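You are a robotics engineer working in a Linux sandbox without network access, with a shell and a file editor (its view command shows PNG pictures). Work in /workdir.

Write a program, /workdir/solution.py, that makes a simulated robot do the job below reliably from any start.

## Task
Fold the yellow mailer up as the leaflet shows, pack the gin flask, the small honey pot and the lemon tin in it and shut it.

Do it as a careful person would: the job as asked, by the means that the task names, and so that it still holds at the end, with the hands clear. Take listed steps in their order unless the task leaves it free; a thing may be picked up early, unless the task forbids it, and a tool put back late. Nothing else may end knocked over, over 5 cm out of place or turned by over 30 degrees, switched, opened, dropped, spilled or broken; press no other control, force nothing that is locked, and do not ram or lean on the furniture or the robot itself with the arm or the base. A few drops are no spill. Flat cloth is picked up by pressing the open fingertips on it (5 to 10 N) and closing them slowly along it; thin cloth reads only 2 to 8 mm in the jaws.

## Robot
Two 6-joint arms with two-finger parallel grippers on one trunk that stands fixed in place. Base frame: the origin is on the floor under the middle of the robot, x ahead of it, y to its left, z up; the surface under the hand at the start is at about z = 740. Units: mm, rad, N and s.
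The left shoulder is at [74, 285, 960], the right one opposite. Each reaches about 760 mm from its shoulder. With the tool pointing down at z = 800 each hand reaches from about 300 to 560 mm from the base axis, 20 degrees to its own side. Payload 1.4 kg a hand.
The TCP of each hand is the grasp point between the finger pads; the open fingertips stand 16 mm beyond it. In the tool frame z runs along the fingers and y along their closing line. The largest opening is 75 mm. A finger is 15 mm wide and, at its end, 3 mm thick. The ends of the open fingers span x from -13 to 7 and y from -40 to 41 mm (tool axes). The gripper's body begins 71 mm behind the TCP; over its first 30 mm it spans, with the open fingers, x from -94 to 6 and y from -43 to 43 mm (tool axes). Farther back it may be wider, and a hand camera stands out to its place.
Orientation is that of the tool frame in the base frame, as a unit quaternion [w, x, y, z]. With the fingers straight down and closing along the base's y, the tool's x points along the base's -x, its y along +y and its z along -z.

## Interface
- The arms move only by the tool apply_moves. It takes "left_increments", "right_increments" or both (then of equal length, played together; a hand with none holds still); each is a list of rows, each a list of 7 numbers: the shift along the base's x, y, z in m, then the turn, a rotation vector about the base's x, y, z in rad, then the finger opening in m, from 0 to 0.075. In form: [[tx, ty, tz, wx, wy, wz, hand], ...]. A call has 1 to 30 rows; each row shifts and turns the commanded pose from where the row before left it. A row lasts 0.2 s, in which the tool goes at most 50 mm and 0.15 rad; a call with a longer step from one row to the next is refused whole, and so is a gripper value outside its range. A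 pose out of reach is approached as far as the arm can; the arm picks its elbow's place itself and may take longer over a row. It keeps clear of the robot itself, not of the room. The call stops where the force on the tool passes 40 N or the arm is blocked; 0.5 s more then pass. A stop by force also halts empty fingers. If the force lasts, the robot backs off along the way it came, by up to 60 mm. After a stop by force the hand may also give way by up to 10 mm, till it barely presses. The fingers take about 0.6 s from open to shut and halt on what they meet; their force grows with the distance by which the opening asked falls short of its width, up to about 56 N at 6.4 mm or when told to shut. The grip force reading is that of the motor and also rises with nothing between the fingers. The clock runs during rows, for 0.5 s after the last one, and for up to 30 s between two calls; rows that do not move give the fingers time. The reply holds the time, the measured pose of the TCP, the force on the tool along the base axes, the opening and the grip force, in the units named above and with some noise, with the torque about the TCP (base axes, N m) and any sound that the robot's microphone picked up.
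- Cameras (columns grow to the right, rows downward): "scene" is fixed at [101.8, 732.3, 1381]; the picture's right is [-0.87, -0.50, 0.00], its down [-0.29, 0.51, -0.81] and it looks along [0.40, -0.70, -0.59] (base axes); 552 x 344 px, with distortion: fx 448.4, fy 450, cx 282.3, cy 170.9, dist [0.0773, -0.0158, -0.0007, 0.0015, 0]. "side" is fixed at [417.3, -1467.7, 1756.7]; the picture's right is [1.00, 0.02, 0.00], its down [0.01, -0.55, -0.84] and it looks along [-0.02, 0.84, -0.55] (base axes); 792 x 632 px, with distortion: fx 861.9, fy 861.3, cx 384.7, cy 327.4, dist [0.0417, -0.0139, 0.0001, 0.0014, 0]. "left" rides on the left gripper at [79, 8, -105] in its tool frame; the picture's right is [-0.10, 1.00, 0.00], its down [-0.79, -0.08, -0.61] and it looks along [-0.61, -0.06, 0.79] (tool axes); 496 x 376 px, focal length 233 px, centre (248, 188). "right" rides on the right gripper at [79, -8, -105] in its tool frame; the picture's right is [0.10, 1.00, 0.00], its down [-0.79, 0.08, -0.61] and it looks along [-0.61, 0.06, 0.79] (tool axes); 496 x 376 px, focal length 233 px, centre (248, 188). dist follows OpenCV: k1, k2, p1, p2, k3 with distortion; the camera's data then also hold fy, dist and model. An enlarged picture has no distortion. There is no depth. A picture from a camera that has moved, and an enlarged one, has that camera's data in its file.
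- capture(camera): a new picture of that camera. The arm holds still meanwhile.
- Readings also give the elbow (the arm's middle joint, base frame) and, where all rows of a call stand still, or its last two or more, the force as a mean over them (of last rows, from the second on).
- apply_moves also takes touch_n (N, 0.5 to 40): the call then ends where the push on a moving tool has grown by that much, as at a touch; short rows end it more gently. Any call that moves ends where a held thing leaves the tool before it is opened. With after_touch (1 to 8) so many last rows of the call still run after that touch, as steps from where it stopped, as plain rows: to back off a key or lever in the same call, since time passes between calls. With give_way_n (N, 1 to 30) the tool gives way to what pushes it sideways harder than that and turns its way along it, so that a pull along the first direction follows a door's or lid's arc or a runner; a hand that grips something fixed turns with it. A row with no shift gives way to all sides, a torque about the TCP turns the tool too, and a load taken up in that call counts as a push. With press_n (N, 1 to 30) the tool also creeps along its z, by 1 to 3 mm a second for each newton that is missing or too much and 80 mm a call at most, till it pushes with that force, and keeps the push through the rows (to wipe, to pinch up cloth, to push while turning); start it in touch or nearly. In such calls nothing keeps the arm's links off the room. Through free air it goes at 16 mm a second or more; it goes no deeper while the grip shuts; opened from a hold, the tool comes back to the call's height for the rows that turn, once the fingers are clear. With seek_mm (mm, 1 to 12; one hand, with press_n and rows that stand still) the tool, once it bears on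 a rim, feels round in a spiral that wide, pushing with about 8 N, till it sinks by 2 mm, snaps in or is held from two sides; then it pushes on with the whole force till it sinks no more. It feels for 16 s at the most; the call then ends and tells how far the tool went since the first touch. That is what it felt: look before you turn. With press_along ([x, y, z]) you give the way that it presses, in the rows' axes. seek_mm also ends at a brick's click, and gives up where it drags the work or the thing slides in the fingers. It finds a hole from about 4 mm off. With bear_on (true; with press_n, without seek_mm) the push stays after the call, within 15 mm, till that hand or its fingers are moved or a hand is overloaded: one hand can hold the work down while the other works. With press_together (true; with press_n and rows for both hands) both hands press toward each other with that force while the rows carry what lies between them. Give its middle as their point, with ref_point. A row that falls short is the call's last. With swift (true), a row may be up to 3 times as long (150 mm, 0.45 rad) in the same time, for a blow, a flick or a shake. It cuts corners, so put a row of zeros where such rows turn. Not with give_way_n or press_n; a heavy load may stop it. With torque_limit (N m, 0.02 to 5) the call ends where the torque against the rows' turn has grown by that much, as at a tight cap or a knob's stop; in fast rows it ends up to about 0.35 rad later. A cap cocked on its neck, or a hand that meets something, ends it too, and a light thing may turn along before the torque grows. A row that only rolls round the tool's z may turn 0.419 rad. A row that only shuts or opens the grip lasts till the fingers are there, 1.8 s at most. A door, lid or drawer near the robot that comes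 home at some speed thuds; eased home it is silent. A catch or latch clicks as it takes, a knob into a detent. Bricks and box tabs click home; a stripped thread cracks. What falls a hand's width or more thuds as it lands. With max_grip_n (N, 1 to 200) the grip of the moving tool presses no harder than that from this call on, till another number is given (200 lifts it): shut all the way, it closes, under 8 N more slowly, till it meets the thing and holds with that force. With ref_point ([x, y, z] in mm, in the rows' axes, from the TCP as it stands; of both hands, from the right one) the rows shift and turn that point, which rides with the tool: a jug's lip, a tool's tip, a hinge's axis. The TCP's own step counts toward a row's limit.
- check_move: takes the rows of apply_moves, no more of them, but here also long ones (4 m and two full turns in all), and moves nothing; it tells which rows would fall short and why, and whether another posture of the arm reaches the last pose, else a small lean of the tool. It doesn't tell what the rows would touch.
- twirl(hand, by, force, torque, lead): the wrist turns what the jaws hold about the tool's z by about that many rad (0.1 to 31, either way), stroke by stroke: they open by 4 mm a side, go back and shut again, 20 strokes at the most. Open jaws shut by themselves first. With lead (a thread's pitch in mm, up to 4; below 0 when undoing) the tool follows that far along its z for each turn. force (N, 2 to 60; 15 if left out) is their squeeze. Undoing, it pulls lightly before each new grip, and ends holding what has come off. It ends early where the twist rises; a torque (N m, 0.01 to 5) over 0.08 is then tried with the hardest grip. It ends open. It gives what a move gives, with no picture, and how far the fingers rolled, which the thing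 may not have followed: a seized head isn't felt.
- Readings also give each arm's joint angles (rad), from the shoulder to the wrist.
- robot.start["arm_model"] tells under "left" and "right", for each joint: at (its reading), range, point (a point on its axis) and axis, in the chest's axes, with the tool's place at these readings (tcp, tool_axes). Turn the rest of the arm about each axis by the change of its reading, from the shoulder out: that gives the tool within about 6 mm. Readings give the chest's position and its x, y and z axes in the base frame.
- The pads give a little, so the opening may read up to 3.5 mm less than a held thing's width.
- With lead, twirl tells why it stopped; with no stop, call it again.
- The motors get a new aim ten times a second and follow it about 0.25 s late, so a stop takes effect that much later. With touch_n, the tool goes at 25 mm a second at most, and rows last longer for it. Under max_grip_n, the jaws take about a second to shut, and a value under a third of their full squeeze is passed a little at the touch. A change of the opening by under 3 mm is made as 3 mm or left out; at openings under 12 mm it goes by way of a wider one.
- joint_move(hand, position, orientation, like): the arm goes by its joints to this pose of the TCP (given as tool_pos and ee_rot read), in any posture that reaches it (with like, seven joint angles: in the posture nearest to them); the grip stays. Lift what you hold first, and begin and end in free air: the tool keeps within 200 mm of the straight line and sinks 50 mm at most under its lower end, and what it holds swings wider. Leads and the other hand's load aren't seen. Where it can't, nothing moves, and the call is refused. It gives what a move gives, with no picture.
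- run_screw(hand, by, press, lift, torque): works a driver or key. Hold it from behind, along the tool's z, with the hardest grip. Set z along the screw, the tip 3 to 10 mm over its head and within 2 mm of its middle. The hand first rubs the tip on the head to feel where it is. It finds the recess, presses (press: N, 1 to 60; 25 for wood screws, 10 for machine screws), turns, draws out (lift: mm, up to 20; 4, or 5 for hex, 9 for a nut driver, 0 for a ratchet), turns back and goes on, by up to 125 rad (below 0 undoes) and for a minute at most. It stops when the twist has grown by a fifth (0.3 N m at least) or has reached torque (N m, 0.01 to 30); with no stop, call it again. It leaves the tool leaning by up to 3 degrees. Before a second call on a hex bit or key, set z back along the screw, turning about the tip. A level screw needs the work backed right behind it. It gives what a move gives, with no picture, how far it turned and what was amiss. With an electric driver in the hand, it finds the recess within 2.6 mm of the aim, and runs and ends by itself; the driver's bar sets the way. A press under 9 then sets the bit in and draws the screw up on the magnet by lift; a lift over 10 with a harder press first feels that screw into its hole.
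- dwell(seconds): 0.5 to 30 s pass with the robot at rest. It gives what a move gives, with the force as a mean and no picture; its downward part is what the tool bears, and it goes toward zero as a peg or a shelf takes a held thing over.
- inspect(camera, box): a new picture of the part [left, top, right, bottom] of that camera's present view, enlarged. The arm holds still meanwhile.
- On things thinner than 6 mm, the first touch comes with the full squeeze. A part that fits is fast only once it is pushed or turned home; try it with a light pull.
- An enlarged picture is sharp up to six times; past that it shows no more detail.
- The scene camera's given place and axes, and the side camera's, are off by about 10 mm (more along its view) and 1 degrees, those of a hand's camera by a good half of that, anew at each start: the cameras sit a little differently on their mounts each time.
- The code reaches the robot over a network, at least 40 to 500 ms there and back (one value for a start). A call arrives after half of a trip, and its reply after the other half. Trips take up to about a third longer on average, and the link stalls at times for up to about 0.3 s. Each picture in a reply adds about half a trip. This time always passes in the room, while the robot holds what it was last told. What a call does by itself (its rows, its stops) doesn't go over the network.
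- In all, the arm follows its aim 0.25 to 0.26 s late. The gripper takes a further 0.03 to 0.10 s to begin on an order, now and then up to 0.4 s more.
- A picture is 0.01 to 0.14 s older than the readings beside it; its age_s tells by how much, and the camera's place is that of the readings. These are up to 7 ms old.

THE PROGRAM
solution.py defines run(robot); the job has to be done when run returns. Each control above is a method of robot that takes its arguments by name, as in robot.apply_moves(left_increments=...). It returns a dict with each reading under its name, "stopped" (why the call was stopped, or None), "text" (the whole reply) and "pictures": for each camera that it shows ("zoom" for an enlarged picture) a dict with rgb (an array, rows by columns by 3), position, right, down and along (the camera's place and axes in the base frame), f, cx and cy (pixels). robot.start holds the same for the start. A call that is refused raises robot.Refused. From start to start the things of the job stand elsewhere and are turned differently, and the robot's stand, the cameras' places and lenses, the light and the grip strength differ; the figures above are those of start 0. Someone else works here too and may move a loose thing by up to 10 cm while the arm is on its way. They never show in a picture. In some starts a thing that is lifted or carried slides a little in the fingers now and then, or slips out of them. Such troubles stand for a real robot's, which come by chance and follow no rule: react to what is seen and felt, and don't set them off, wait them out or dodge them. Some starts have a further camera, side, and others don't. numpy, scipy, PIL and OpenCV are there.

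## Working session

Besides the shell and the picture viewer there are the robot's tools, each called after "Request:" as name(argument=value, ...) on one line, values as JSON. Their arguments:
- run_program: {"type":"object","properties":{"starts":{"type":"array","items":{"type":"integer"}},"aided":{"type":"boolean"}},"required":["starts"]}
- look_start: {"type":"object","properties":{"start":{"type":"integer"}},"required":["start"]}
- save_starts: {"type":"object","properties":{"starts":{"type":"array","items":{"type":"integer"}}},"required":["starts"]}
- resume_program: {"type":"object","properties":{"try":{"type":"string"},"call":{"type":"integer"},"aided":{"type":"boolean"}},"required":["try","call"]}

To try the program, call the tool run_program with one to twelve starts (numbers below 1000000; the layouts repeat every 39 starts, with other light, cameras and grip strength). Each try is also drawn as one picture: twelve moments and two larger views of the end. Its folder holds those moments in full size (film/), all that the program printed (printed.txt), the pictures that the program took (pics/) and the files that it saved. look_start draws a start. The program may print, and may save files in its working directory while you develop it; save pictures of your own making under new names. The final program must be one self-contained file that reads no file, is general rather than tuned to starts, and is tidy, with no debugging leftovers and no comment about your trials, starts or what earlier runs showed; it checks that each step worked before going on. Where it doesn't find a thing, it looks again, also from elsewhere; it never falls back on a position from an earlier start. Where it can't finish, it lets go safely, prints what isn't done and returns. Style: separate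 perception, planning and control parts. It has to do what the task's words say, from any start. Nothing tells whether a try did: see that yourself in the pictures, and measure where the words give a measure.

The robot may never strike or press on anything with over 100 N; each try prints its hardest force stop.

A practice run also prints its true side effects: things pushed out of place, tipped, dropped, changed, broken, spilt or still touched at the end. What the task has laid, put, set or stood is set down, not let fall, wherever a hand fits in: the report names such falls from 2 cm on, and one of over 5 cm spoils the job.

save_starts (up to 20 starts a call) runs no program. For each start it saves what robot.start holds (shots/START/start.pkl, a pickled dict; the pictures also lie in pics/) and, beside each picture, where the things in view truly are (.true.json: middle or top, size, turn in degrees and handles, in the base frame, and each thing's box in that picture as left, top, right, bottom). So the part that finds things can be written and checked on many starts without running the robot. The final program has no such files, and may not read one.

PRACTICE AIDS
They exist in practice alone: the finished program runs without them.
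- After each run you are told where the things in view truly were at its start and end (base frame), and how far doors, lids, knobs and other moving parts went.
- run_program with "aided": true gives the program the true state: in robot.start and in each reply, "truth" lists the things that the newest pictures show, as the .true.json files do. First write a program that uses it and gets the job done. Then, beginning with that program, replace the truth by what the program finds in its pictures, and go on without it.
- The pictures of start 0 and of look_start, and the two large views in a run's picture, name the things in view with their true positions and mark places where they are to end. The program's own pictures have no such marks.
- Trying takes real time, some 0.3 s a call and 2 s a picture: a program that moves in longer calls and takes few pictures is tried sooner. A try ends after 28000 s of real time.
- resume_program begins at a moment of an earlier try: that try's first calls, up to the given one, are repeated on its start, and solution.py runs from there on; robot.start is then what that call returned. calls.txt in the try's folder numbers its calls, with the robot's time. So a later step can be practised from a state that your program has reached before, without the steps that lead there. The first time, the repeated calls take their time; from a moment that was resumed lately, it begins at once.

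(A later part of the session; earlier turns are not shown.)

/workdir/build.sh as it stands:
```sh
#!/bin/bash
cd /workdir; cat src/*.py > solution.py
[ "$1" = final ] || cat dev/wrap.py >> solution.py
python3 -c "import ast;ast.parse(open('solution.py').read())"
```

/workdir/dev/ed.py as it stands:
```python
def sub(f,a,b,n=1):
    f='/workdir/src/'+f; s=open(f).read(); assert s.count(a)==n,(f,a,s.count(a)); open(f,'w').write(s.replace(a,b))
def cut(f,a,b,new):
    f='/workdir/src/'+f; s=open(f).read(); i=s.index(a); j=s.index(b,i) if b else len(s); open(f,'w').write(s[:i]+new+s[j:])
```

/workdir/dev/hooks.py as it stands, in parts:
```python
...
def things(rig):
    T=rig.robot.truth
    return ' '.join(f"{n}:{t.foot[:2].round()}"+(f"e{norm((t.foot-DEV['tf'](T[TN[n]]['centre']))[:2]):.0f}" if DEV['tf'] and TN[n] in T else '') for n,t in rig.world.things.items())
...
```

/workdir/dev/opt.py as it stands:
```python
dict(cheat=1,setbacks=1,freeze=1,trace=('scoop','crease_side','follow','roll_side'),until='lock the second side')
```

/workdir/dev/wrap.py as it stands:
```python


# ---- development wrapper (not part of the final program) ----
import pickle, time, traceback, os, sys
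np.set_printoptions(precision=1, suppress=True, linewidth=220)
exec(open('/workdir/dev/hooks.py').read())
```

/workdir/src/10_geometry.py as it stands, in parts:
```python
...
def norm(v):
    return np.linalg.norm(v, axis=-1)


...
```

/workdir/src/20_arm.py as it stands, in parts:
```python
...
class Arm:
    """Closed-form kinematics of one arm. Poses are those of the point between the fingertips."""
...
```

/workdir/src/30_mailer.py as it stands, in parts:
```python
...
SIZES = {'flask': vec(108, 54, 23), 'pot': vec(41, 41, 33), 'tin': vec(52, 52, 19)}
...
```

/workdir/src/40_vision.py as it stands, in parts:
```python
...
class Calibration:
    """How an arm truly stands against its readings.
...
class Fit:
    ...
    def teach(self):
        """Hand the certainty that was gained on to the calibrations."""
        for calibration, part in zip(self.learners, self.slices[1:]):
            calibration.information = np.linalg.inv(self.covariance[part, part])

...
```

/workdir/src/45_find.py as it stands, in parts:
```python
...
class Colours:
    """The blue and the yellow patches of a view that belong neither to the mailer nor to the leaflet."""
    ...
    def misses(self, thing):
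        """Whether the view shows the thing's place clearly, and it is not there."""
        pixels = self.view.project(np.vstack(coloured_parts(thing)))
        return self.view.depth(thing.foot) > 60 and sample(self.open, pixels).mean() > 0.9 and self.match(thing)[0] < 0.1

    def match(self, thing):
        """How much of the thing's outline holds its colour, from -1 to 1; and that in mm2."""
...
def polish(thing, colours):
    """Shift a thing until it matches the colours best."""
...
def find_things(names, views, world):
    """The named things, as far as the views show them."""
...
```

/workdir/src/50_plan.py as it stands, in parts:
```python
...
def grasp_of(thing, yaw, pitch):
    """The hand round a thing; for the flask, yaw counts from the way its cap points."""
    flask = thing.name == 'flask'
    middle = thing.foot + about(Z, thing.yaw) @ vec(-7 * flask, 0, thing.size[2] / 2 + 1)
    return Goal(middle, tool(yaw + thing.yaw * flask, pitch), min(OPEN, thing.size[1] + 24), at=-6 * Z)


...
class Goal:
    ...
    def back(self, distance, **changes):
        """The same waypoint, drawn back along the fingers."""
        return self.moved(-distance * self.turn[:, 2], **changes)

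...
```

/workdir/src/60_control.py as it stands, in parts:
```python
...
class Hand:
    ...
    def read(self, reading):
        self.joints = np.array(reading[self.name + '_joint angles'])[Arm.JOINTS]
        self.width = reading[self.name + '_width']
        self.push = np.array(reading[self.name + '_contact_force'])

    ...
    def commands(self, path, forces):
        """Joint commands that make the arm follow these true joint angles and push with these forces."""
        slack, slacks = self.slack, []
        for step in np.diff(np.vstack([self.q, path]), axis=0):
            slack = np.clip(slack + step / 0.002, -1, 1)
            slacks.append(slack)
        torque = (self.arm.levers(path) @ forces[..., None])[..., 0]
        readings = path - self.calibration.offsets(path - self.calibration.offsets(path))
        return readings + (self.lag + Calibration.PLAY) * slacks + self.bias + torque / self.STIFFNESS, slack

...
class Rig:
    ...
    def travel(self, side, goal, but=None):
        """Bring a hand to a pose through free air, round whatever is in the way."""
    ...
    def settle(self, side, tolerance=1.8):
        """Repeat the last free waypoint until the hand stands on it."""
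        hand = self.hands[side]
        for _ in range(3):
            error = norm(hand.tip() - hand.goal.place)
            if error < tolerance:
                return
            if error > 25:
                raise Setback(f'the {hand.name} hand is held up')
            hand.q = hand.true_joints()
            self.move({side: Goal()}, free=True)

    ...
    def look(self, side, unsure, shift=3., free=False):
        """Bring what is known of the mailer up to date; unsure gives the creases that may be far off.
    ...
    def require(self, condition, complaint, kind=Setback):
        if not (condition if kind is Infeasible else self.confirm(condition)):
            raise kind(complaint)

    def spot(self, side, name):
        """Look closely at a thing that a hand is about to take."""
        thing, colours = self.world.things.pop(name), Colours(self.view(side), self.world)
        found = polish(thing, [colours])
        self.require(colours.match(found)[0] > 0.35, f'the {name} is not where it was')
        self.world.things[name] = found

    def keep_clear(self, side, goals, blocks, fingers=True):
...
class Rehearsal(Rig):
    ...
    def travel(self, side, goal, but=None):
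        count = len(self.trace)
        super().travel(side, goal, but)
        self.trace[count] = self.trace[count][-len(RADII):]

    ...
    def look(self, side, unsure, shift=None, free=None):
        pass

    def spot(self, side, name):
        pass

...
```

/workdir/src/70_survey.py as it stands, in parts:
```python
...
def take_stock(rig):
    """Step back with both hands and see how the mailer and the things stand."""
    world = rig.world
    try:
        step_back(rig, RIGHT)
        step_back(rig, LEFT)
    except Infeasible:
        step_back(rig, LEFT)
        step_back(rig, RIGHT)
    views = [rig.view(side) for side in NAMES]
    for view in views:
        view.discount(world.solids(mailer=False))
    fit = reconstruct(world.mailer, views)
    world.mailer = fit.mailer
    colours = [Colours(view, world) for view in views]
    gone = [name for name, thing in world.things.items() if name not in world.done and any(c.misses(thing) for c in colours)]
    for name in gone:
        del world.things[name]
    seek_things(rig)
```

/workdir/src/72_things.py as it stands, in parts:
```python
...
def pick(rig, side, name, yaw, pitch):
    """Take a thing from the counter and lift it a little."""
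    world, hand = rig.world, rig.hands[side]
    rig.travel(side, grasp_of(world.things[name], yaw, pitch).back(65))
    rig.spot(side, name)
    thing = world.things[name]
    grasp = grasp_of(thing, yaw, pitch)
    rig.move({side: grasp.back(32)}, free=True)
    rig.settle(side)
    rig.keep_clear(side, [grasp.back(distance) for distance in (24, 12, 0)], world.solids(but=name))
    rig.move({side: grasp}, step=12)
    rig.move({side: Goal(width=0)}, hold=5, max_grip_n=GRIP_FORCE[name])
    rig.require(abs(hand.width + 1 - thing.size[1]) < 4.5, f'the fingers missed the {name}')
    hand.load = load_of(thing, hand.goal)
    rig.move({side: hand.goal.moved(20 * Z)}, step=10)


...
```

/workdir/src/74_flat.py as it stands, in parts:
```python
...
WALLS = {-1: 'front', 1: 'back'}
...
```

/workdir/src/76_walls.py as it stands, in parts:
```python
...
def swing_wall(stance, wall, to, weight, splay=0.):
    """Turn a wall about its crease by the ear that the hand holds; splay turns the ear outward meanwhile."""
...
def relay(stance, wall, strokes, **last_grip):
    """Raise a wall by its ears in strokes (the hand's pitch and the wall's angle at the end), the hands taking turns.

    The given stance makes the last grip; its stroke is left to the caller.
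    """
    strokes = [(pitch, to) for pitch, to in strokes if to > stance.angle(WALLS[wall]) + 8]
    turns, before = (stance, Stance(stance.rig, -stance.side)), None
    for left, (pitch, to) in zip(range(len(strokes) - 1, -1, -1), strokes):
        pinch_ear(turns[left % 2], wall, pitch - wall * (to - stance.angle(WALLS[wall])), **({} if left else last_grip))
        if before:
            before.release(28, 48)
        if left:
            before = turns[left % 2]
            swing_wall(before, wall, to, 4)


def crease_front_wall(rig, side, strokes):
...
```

```bash
cd /workdir; cat > /tmp/e.py <<'E'
exec(open('/workdir/dev/ed.py').read())
sub('40_vision.py','''        """Hand the certainty that was gained on to the calibrations."""
        for calibration, part in zip(self.learners, self.slices[1:]):
            calibration.information = np.linalg.inv(self.covariance[part, part])''','''        """Hand a share of the certainty that was gained on to the calibrations, so that they stay able to learn."""
        for calibration, part in zip(self.learners, self.slices[1:]):
            gained = np.linalg.inv(self.covariance[part, part]) - calibration.information
            calibration.information = calibration.information + 0.15 * gained''')
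sub('60_control.py','''        return readings + (self.lag + Calibration.PLAY) * slacks + self.bias + torque / self.STIFFNESS, slack''',
'''        commands = readings + (self.lag + Calibration.PLAY) * slacks + self.bias + torque / self.STIFFNESS
        return np.clip(commands, Arm.LOW, Arm.HIGH), slack''')
sub('60_control.py','''        """Look closely at a thing that a hand is about to take."""
        thing, colours = self.world.things.pop(name), Colours(self.view(side), self.world)
        found = polish(thing, [colours])
        self.require(colours.match(found)[0] > 0.35, f'the {name} is not where it was')
        self.world.things[name] = found
''','''        """Look closely at a thing that a hand is about to take; tells how far it is from where it was."""
        world, view = self.world, self.view(side)
        thing, colours = world.things.pop(name), Colours(view, world)
        found = polish(thing, [colours])
        if norm(found.foot - thing.foot) > 8 or colours.match(found)[0] < 0.5:
            found = find_things(set(SIZES) - world.done, [view], world).get(name)
        self.require(found and norm(found.foot - thing.foot) < 140, f'the {name} is not where it was')
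        world.things[name] = found
        return norm(found.foot - thing.foot)
''')
sub('60_control.py','''    def spot(self, side, name):
        pass''','''    def spot(self, side, name):
        return 0''')
sub('72_things.py','''    rig.travel(side, grasp_of(world.things[name], yaw, pitch).back(65))
    rig.spot(side, name)
''','''    for _ in range(3):
        rig.travel(side, grasp_of(world.things[name], yaw, pitch).back(65))
        if rig.spot(side, name) < 12:
            break
''')
sub('70_survey.py','''    gone = [name for name, thing in world.things.items() if name not in world.done and any(c.misses(thing) for c in colours)]
    for name in gone:
        del world.things[name]
''','''    for name, thing in list(world.things.items()):
        if name not in world.done and any(c.misses(thing) for c in colours) and max(c.match(thing)[0] for c in colours) < 0.4:
            del world.things[name]
''')
sub('76_walls.py','''            swing_wall(before, wall, to, 4)
''','''            swing_wall(before, wall, to, 4)
            before.look({WALLS[wall]: 5}, shift=8)
''')
E
python3 /tmp/e.py; sed -n 3,11p dev/ops.py | cut -c1-250; sed -n '106,111p;137,142p;153,158p;169,172p;187,194p;204,206p;230,253p;284,310p' dev/ops.py | cut -c1-300
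```

```text
class Side:
    """mirrored view of the box frame: s=1 right hand and right side"""
    def __init__(m,e,s): m.e=e; m.s=s; m.h=HAND[s]; m.o=HAND[-s]; m.k=SIDE[s]
    def B(m,x,y,z): return m.e.B(m.s*x,y,z)
    def V(m,x,y,z): return m.e.V(m.s*x,y,z)
    def R(m,yaw,pitch,roll): return m.e.RB(m.s*yaw,pitch,m.s*roll)
    def go(m,w,**kw): m.e.path(**{m.h:w},**kw)
    def outer(m,w,z=16,x=0): return np.array([x,-m.s*w/2,z])
    def up(m,z,**kw): p=m.e.tgt[m.h].p.copy(); p[2]=max(p[2],741.5+z); return W(p,F=(0,0,0),**kw)
def put(m,p,yaw,z,to,w,grip):
    e=m.e; Z=np.array([0,0,1.]); to=np.array(to)+[0,0,z+1.5]
    m.go([m.up(130),W(p+110*Z,tool(yaw,0,0),75),W(p+45*Z)]); e.settle(m.h); m.go(W(p+z*Z),step=10); m.go(W(w=0),hold=3,max_grip_n=grip); e.log(e.r[m.h+'_width'],e.tip(m.h)[0]-p)
    m.go([W(p+150*Z),W(m.B(200,60,170),m.R(90,0,-4)),W(m.B(150,-15,150)),W(m.B(to[0]+30,-30,110),m.R(90,0,-4)),W(m.B(to[0],to[1]-4,85))],free=True); e.settle(m.h)
    m.go(W(m.B(*to)+12*Z),step=12,free=True); e.settle(m.h); m.go(W(m.B(*to)),step=6); e.show(m.h,'down',[]); m.go(W(w=w),hold=3); m.go([W(m.B(to[0],to[1]-4,90)),W(m.B(to[0]+30,-30,110)),W(m.B(150,-15,150)),W(m.B(200,60,170)),W(np.array([330,-m.s*300,930.]),tool(0,20,0))],free=True); e.sync()
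    e.look('side',(0,0,40),110); e.log([(t['name'],e.inB(np.array(t['centre']))) for t in e.r['truth'] if 'mailer' not in t['name'] and 'centre' in t],e.c,e.yaw)
def onwing(m,a,lid,d=0,p=62,**kw):
    p=np.radians(p); s=m.s
    return onpanel(m.e,'wing'+m.k,{'back':90,'lid':lid,'wing'+m.k:a},(s*(100+d*np.sin(p)),176+d*np.cos(p)),(-s*np.sin(p),-np.cos(p)),(s*np.cos(p),-np.sin(p)),**kw)
def pinchwing(m):
    e=m.e; l=e.A.get('lid',0); w=onwing(m,0,l,55,w=40); w.R=onwing(m,12,l).R; u=onwing(m,0,l,w=40); u.R=w.R
    m.go([W(m.B(210,0,180),m.R(60,45,0),40),w],free=True); e.settle(m.h); m.go(u,free=True); m.go(W(w=0),hold=3,max_grip_n=200); e.show(m.h,'pinch',['wing'+m.k,'lid'])
def both(e,fn,**kw): e.path(right=fn(Side(e,1)),left=fn(Side(e,-1)),**kw)
def twistwings(e):
    P=['wingR','wingL','lid','tuck']
    for seg in((25,40,55),(66,78,88)): both(e,lambda m:[onwing(m,a,0) for a in seg],step=8); e.show('right',seg[-1],P)
    e.look('side',(0,20,120),130)
    both(e,lambda m:[onwing(m,a,0) for a in(75,65,55)],step=10); e.sync()
def sandwich(m,a,lid,p=60,r=34,l=64,w=None,back=4,**kw):
    """front fingertip on the wing's outer face at angle a, rear finger behind the lid"""
    p=np.radians(p); s=m.s; t=np.radians(a); x=max(54,82+r*np.cos(t)+1.5*np.sin(t)); f=r*np.sin(t)-1.5*np.cos(t)+3*max(0,-np.cos(t))
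    return onpanel(m.e,'lid',{'back':90,'lid':lid},(s*x,112+l,(f-back)/2),(-s*np.sin(p),-np.cos(p)),(s*np.cos(p),-np.sin(p)),w=f+back if w is None else w,**kw)
def squeeze(m):
    e=m.e; P=['wingR','wingL','lid','tuck']
    m.go(W(w=26),hold=2); m.go(away(e,m.h,45)); e.show(m.h,'free',P); e.sync()
    w=sandwich(m,40,0,back=12); w.p=w.p+m.V(38,0,0)
    m.go([w,sandwich(m,30,0,back=12)],free=True); e.settle(m.h)
    for seg in([45,60,75,90],[105,120,135],[150,165]):
        m.go([sandwich(m,a,0,back=np.interp(a,[125,165],[14,5]),F=m.V(-np.interp(a,[45,90,135,165],[0,2.5,2.5,1]),0,0)) for a in seg],step=8,hold=1); e.show(m.h,seg[-1],P)
    m.go(sandwich(m,170,0,w=0,F=(0,0,0)),hold=3); e.show(m.h,'shut',P); e.look('side',(0,20,120),130)
def ontuck(m,lid,ph,r=30,off=1.5,pitch=55,**kw):
    Q,t=panel_frames({'back':90,'lid':lid,'tuck':ph})['tuck']
    return W(m.B(*(Q@[4,216.7+r,-off]+t)),m.R(15,pitch,0),0,at=(0,0,16),**kw),m.V(*Q[:,2])
def trim(e,to=83):
    P=['wingR','wingL','lid','tuck']; e.sync()
    def out(m): w=sandwich(m,75,0,back=8); w.p=w.p+m.V(40,0,0); return w
    both(e,lambda m:[sandwich(m,a,0,back=6) for a in(150,130,110,90)]+[out(m)],step=10); e.sync()
    def at(m,d,a=to): w=onwing(m,90,0,d,w=40); w.R=onwing(m,a,0).R; return w
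    both(e,lambda m:[W(m.B(125,-10,140),at(m,0,50).R,40),at(m,50),at(m,0)],free=False,step=15)
    both(e,lambda m:onwing(m,to,0,w=0),hold=3); e.show('right','trim',P); e.look('side',(0,20,120),130); e.sync()
def tuck3(m,beta=70,a=83):
    e=m.e; P=['tuck','lid','wingR','wingL']; b=np.radians(beta); o=Side(e,-m.s)
    m.go(W(w=24),hold=2); m.go(away(e,m.h,50)); e.show(m.h,'free',P)
    def K(ph,lid,d=0,**kw): return onpanel(e,'tuck',dict(back=90,lid=lid,tuck=ph),(m.s*(38+d*np.cos(b)),248+d*np.sin(b)),(-m.s*np.cos(b),-np.sin(b)),(m.s*np.sin(b),-np.cos(b)),**kw)
    w=K(0,0,w=50); w.R=K(22,0).R; u=W(w.p+[0,0,35]+m.V(0,-8,0),w.R,50)
    m.go([W(m.B(100,-20,240),w.R,50),u,w],free=True); e.settle(m.h); e.show(m.h,'at',P)
    m.go(K(22,0,w=0),hold=3); e.show(m.h,'pinch',P)
    for ph,lid in((45,-3),(70,-8),(96,-14)): e.path(**{m.h:K(ph,lid),o.h:onwing(o,a,lid)},step=8); e.show(m.h,ph,P)
    e.look('side',(0,20,150),130)
    e.path(**{m.h:K(60,0),o.h:onwing(o,a,0)},step=8); m.go(W(w=50),hold=2); m.go(away(e,m.h,45)); e.show(m.h,'off',P); e.A.setdefault('tuck',48)
    m.go([W(m.B(150,-40,200))],free=True)
    o.go(W(w=14),hold=2); o.go([away(e,o.h,45),W(o.B(170,-30,190),o.R(20,40,0)),W(np.array([330,-o.s*300,930.]),tool(0,20,0))]); e.show(o.h,'off',P); e.sync()
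def astride(m,lid,ph,rt=36,rl=72,pitch=25,x=10,gt=0,gl=0,flat=None,**kw):
    F=panel_frames({'back':90,'lid':lid,'tuck':ph}); Q,t=F['tuck']; a=(Q@[0,216.7+rt,-1.5-gt]+t)[1:]; Q,t=F['lid']; b=(Q@[0,112+rl,-1.5-gl]+t)[1:]
    if flat is not None: b=a+[flat,0]
    d=b-a; R=rv(m.e.V(1,0,0)*np.arctan2(d[1],d[0]))@m.R(90,pitch,0)
    return W(m.B(x,*(a+b)/2),R,np.hypot(*d),at=(5,0,16),**kw)
def backstop(m,x=20,roll=48,F=8):
    e=m.e; R=TR(m,2,roll); a=(6,0,16)
    m.go([W(m.B(150,85,150),R,0),W(m.B(x+25,72,45),at=a),W(m.B(x,66,12),at=a)],free=True); e.settle(m.h)
    m.go([W(m.B(x,58,8),at=a),W(m.B(x,58,-3),at=a),W(F=(0,0,-F))],step=5); e.show(m.h,'stop',[],a)
def close3(m,x=-15):
    e=m.e; P=['tuck','lid','wingR','wingL']; l=e.A.get('lid',0); V=lambda y,z:m.V(0,y,z); o=Side(e,-m.s)
    backstop(o)
    w=astride(m,l,48,gt=12,flat=59,x=x); m.go([W(w.p+V(-20,40),w.R,w.w,at=w.at),w],free=True); e.settle(m.h)
    m.go([astride(m,a,b,flat=59,x=x,F=V(0,-f)) for a,b,f in[(l,50,0),(l+8,58,2.5),(20,68,3.5),(30,80,3.5)]],step=6,hold=1); e.show(m.h,30,P,(5,0,16))
    e.look('side',(0,0,90),130); e.mark('astride')
    for seg in([(37,92,1.5,3,56)],[(42,103,3,3,52)],[(46,114,4,2.5,50)],[(54,116,4,2.5,None)]):
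        m.go([astride(m,a,b,x=x,F=V(fy,-fz),flat=fl) for a,b,fy,fz,fl in seg],step=5,hold=1); e.show(m.h,seg[-1],P,(5,0,16))
    e.look('side',(0,0,90),130); e.look('left',half=200)
    for a,b,rt in((62,113,33),(69,108,27)): m.go(astride(m,a,b,rt,x=x),step=5,hold=1); e.show(m.h,a,P,(5,0,16))
    e.look('side',(0,0,70),130)
    for a,b,fz in((73,102,4),(82,96,5),(90,90,6),(90,90,12)): m.go(astride(m,a,b,8,gt=18,x=x,F=V(0,-fz)),step=5,hold=1); e.show(m.h,a,P,(5,0,16))
    m.go([W(F=(0,0,0)),m.up(120)],hold=5); e.show(m.h,'off',P); o.go([W(F=(0,0,0)),W(o.B(45,75,45)),W(o.B(150,85,150))]); both(e,lambda m:W(np.array([330,-m.s*300,930.]),tool(0,20,0))); e.look('side',(0,0,50),130); e.show(m.h,'end',P)
def presslid(m,x=0):
    e=m.e; P=['tuck','lid','wingR','wingL']; e.sync()
    def on(lid,off,**kw): Q,t=panel_frames({'back':90,'lid':lid})['lid']; return W(m.B(*(Q@[x,195,-off]+t)),m.R(45,20,0),0,**kw)
    m.go([on(70,50),on(72,8)],step=20); e.show(m.h,'top',P)
    for lid,F in((80,2),(86,4),(90,5),(92,10),(92,15)): m.go(on(lid,1.5,F=(0,0,-F)),step=5,hold=2); e.show(m.h,lid,P)
    m.go([on(90,1.5,F=(0,0,0)),on(90,60)],step=10,hold=5); e.show(m.h,'off',P)
    m.go(W(np.array([330,-m.s*350,1000.]),tool(0,20,0)),hold=25); e.look('side',(0,0,50),130); e.show(m.h,'end',P)
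```

```bash
cd /workdir
echo "dict(cheat=1,setbacks=1,freeze=1,looks=1,trace=('crease_side','roll_side','squeeze_side','press_top','lock_second_side','lock_first_side'),until='x')" > dev/opt.py; ./build.sh
cat > tl.sh <<'E'
#!/bin/bash
# tl.sh run 'from-pattern' [width]: log of each start of a run from the last line matching the pattern
for d in /workdir/runs/$1_*; do echo "== $(basename $d)"; n=$(grep -n "$2" $d/log.txt | ${4:-tail} -1 | cut -d: -f1); tail -n +${n:-1} $d/log.txt | cut -c1-${3:-150}; done
E
chmod +x tl.sh
```

```text
(no output)
```

Request:
run_program(starts=[12,26,29], aided=true)

```text
start 12: the program ran to its end; ended at 785 s after 347 calls; force stops 0; side effects: none; picture: runs/105_start12/film.png
truly, at the start (base frame, mm): yellow mailer middle [394.0, 69.0, 741.0], turned -101.0 degrees; gin flask middle [431.0, 491.0, 751.0], turned -18.0 degrees; yellow mailer inside top [398.0, 69.0, 743.0], turned -101.0 degrees; small honey pot middle [466.0, -341.0, 756.0], turned 50.0 degrees; lemon tin middle [426.0, -219.0, 749.0], turned -16.0 degrees; yellow mailer right inner wall middle [360.0, -114.0, 741.0], turned to 0.0 degrees (shut 90.0, open 0.0); yellow mailer right wall top middle [366.0, -83.0, 741.0], turned to 0.0 degrees (shut 90.0, open 0.0); yellow mailer right outer wall middle [372.0, -51.0, 741.0], turned to -0.0 degrees (shut 90.0, open 0.0); yellow mailer right back ear middle [453.0, -57.0, 741.0], turned to 0.0 degrees (shut 90.0, open 0.0); yellow mailer right front ear middle [293.0, -27.0, 741.0], turned to -0.0 degrees (shut 90.0, open 0.0); yellow mailer left front ear middle [335.0, 196.0, 741.0], turned to -0.0 degrees (shut 90.0, open 0.0); yellow mailer front wall middle [313.0, 85.0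, 741.0], turned to -0.0 degrees (shut 90.0, open 0.0); yellow mailer left outer wall middle [417.0, 190.0, 741.0], turned to -0.0 degrees (shut 90.0, open 0.0); yellow mailer left wall top middle [423.0, 222.0, 741.0], turned to 0.0 degrees (shut 90.0, open 0.0); yellow mailer right lid wing middle [537.0, -63.0, 741.0], turned to 0.0 degrees (shut 90.0, open 0.0); yellow mailer left inner wall middle [429.0, 253.0, 741.0], turned to 0.0 degrees (shut 90.0, open 0.0)
truly, at the end (base frame, mm): yellow mailer middle [415.0, -17.0, 741.0], turned -91.0 degrees; gin flask middle [431.0, 491.0, 751.0], turned -18.0 degrees; yellow mailer inside top [419.0, -17.0, 743.0], turned -91.0 degrees; small honey pot middle [466.0, -341.0, 756.0], turned 50.0 degrees; lemon tin middle [362.0, -388.0, 749.0], turned -16.0 degrees; yellow mailer left lid wing middle [471.0, 85.0, 853.0], turned to 0.1 degrees (shut 90.0, open 0.0); yellow mailer right lid wing middle [468.0, -121.0, 853.0], turned to 0.0 degrees (shut 90.0, open 0.0); yellow mailer right wall top middle [414.0, -107.0, 800.0], turned to 79.7 degrees (shut 90.0, open 0.0); yellow mailer left wall top middle [416.0, 73.0, 800.0], turned to 79.3 degrees (shut 90.0, open 0.0); yellow mailer tuck flap middle [470.0, -18.0, 930.0], turned to -0.0 degrees (shut 90.0, open 0.0); yellow mailer right front ear middle [383.0, -107.0, 769.0], turned to 89.7 degrees (shut 90.0, open 0.0); yellow mailer left front ear middle [386.0, 73.0, 769.0], turned to 89.5 degrees (shut 90.0, open 0.0); yellow mailer right outer wall middle [414.0, -111.0, 771.0], turned to 89.6 degrees (shut 90.0, open 0.0); yellow mailer right inner wall middle [414.0, -104.0, 772.0], turned to 99.5 degrees (shut 90.0, open 0.0); yellow mailer left outer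 wall middle [416.0, 76.0, 771.0], turned to 89.6 degrees (shut 90.0, open 0.0); yellow mailer left inner wall middle [416.0, 69.0, 772.0], turned to 99.9 degrees (shut 90.0, open 0.0)
truly, parts that move: yellow mailer right inner wall turns from 90 (shut) to 0 (open) degrees: 0 at the start, 0 to 113.5 on the way, 99.5 at the end; yellow mailer right wall top turns from 90 (shut) to 0 (open) degrees: 0 at the start, 0 to 98.9 on the way, 79.7 at the end; yellow mailer right outer wall turns from 90 (shut) to 0 (open) degrees: -0 at the start, -0.1 to 90.5 on the way, 89.6 at the end; yellow mailer right back ear turns from 90 (shut) to 0 (open) degrees: 0 at the start, 0 to 172 on the way, 89.6 at the end; yellow mailer right front ear turns from 90 (shut) to 0 (open) degrees: -0 at the start, -0 to 172 on the way, 89.7 at the end; yellow mailer left front ear turns from 90 (shut) to 0 (open) degrees: -0 at the start, -0 to 172 on the way, 89.5 at the end; yellow mailer front wall turns from 90 (shut) to 0 (open) degrees: -0 at the start, -0 to 92.5 on the way, 89.8 at the end; yellow mailer left outer wall turns from 90 (shut) to 0 (open) degrees: -0 at the start, -0 to 90.5 on the way, 89.6 at the end

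start 26: the program ran to its end; ended at 1009 s after 435 calls; force stops 0; side effects: none; picture: runs/105_start26/film.png
truly, at the start (base frame, mm): yellow mailer middle [440.0, -12.0, 741.0], turned -90.0 degrees; gin flask middle [458.0, 438.0, 751.0], turned 159.0 degrees; yellow mailer inside top [444.0, -12.0, 743.0], turned -90.0 degrees; small honey pot middle [481.0, -294.0, 756.0], turned 135.0 degrees; lemon tin middle [652.0, -184.0, 749.0], turned -98.0 degrees; yellow mailer right front ear middle [359.0, -126.0, 741.0], turned to -0.0 degrees (shut 90.0, open 0.0); yellow mailer left front ear middle [357.0, 101.0, 741.0], turned to -0.0 degrees (shut 90.0, open 0.0); yellow mailer right outer wall middle [441.0, -135.0, 741.0], turned to -0.0 degrees (shut 90.0, open 0.0); yellow mailer right wall top middle [441.0, -167.0, 741.0], turned to 0.0 degrees (shut 90.0, open 0.0); yellow mailer front wall middle [357.0, -13.0, 741.0], turned to -0.0 degrees (shut 90.0, open 0.0); yellow mailer right inner wall middle [441.0, -199.0, 741.0], turned to 0.0 degrees (shut 90.0, open 0.0); yellow mailer left outer wall middle [439.0, 110.0, 741.0], turned to -0.0 degrees (shut 90.0, open 0.0); yellow mailer left wall top middle [439.0, 143.0, 741.0], turned to 0.0 degrees (shut 90.0, open 0.0); yellow mailer left inner wall middle [439.0, 175.0, 741.0], turned to 0.0 degrees (shut 90.0, open 0.0); yellow mailer right back ear middle [522.0, -125.0, 741.0], turned to 0.0 degrees (shut 90.0, open 0.0); yellow mailer back wall middle [523.0, -12.0, 741.0], turned to -0.0 degrees (shut 90.0, open 0.0)
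truly, at the end (base frame, mm): yellow mailer middle [415.0, -3.0, 741.0], turned -90.0 degrees; gin flask middle [458.0, 438.0, 751.0], turned 159.0 degrees; yellow mailer inside top [419.0, -4.0, 743.0], turned -90.0 degrees; small honey pot middle [481.0, -294.0, 756.0], turned 135.0 degrees; lemon tin middle [390.0, -379.0, 749.0], turned -97.0 degrees; yellow mailer left lid wing middle [470.0, 99.0, 853.0], turned to 1.3 degrees (shut 90.0, open 0.0); yellow mailer right lid wing middle [470.0, -107.0, 853.0], turned to -1.3 degrees (shut 90.0, open 0.0); yellow mailer right wall top middle [414.0, -94.0, 800.0], turned to 83.7 degrees (shut 90.0, open 0.0); yellow mailer left wall top middle [415.0, 87.0, 800.0], turned to 80.9 degrees (shut 90.0, open 0.0); yellow mailer right front ear middle [384.0, -93.0, 769.0], turned to 89.5 degrees (shut 90.0, open 0.0); yellow mailer left front ear middle [385.0, 87.0, 769.0], turned to 89.7 degrees (shut 90.0, open 0.0); yellow mailer right outer wall middle [414.0, -97.0, 771.0], turned to 89.5 degrees (shut 90.0, open 0.0); yellow mailer left outer wall middle [415.0, 90.0, 771.0], turned to 89.6 degrees (shut 90.0, open 0.0); yellow mailer right inner wall middle [414.0, -90.0, 772.0], turned to 95.5 degrees (shut 90.0, open 0.0); yellow mailer left inner wall middle [415.0, 83.0, 772.0], turned to 98.3 degrees (shut 90.0, open 0.0); yellow mailer tuck flap middle [470.0, -4.0, 930.0], turned to 0.0 degrees (shut 90.0, open 0.0)
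truly, parts that move: yellow mailer right front ear turns from 90 (shut) to 0 (open) degrees: -0 at the start, -0 to 172 on the way, 89.5 at the end; yellow mailer left front ear turns from 90 (shut) to 0 (open) degrees: -0 at the start, -0 to 172 on the way, 89.7 at the end; yellow mailer right outer wall turns from 90 (shut) to 0 (open) degrees: -0 at the start, -0 to 90.5 on the way, 89.5 at the end; yellow mailer right wall top turns from 90 (shut) to 0 (open) degrees: 0 at the start, 0 to 98.5 on the way, 83.7 at the end; yellow mailer front wall turns from 90 (shut) to 0 (open) degrees: -0 at the start, -0.4 to 92.5 on the way, 89.2 at the end; yellow mailer right inner wall turns from 90 (shut) to 0 (open) degrees: 0 at the start, 0 to 111.4 on the way, 95.5 at the end; yellow mailer left outer wall turns from 90 (shut) to 0 (open) degrees: -0 at the start, -0.1 to 90.5 on the way, 89.6 at the end; yellow mailer left wall top turns from 90 (shut) to 0 (open) degrees: 0 at the start, 0 to 99.1 on the way, 80.9 at the end

start 29: the program ran to its end; ended at 708 s after 308 calls; force stops 0; side effects: kit box left back ear is still touched; kit box left front ear is still touched; picture: runs/105_start29/film.png
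truly, at the start (base frame, mm): yellow mailer middle [401.0, -20.0, 741.0], turned -76.0 degrees; gin flask middle [346.0, 313.0, 751.0], turned -55.0 degrees; yellow mailer inside top [405.0, -19.0, 743.0], turned -76.0 degrees; small honey pot middle [472.0, -344.0, 756.0], turned 55.0 degrees; lemon tin middle [394.0, -281.0, 749.0], turned 110.0 degrees; yellow mailer left front ear middle [295.0, 71.0, 741.0], turned to -0.0 degrees (shut 90.0, open 0.0); yellow mailer left outer wall middle [372.0, 99.0, 741.0], turned to -0.0 degrees (shut 90.0, open 0.0); yellow mailer left wall top middle [364.0, 130.0, 741.0], turned to 0.0 degrees (shut 90.0, open 0.0); yellow mailer left inner wall middle [357.0, 161.0, 741.0], turned to 0.0 degrees (shut 90.0, open 0.0); yellow mailer right front ear middle [349.0, -150.0, 741.0], turned to -0.0 degrees (shut 90.0, open 0.0); yellow mailer front wall middle [321.0, -40.0, 741.0], turned to 0.0 degrees (shut 90.0, open 0.0); yellow mailer left back ear middle [453.0, 110.0, 741.0], turned to 0.0 degrees (shut 90.0, open 0.0); yellow mailer right inner wall middle [445.0, -201.0, 741.0], turned to 0.0 degrees (shut 90.0, open 0.0); yellow mailer right wall top middle [438.0, -170.0, 741.0], turned to 0.0 degrees (shut 90.0, open 0.0); yellow mailer right outer wall middle [430.0, -139.0, 741.0], turned to -0.0 degrees (shut 90.0, open 0.0); yellow mailer back wall middle [482.0, 0.0, 741.0], turned to -0.0 degrees (shut 90.0, open 0.0)
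truly, at the end (base frame, mm): yellow mailer middle [417.0, -5.0, 741.0], turned -89.0 degrees; gin flask middle [346.0, 313.0, 751.0], turned -55.0 degrees; yellow mailer inside top [421.0, -5.0, 743.0], turned -89.0 degrees; small honey pot middle [472.0, -344.0, 756.0], turned 55.0 degrees; lemon tin middle [387.0, -403.0, 749.0], turned 110.0 degrees; yellow mailer left back ear middle [447.0, 89.0, 769.0], turned to 81.1 degrees (shut 90.0, open 0.0); yellow mailer right inner wall middle [418.0, -91.0, 772.0], turned to 100.0 degrees (shut 90.0, open 0.0); yellow mailer right outer wall middle [418.0, -98.0, 771.0], turned to 89.7 degrees (shut 90.0, open 0.0); yellow mailer right wall top middle [418.0, -95.0, 800.0], turned to 79.2 degrees (shut 90.0, open 0.0); yellow mailer right front ear middle [389.0, -95.0, 769.0], turned to 89.9 degrees (shut 90.0, open 0.0); yellow mailer right back ear middle [449.0, -94.0, 769.0], turned to 90.0 degrees (shut 90.0, open 0.0); yellow mailer left outer wall middle [416.0, 118.0, 742.0], turned to 0.5 degrees (shut 90.0, open 0.0); yellow mailer left front ear middle [387.0, 85.0, 769.0], turned to 89.6 degrees (shut 90.0, open 0.0); yellow mailer left wall top middle [416.0, 150.0, 743.0], turned to 16.9 degrees (shut 90.0, open 0.0); yellow mailer left lid wing middle [472.0, 99.0, 853.0], turned to 0.2 degrees (shut 90.0, open 0.0); yellow mailer right lid wing middle [474.0, -107.0, 853.0], turned to 0.0 degrees (shut 90.0, open 0.0)
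truly, parts that move: yellow mailer left front ear turns from 90 (shut) to 0 (open) degrees: -0 at the start, -0 to 172 on the way, 89.6 at the end; yellow mailer left outer wall turns from 90 (shut) to 0 (open) degrees: -0 at the start, -0 to 3.6 on the way, 0.5 at the end; yellow mailer left wall top turns from 90 (shut) to 0 (open) degrees: 0 at the start, 0 to 42.4 on the way, 16.9 at the end; yellow mailer left inner wall turns from 90 (shut) to 0 (open) degrees: 0 at the start, 0 to 15.7 on the way, 1.9 at the end; yellow mailer right front ear turns from 90 (shut) to 0 (open) degrees: -0 at the start, -0 to 172 on the way, 89.9 at the end; yellow mailer front wall turns from 90 (shut) to 0 (open) degrees: 0 at the start, -0.2 to 92.5 on the way, 91.1 at the end; yellow mailer left back ear turns from 90 (shut) to 0 (open) degrees: 0 at the start, 0 to 172 on the way, 81.1 at the end; yellow mailer right inner wall turns from 90 (shut) to 0 (open) degrees: 0 at the start, 0 to 111.7 on the way, 100 at the end
```

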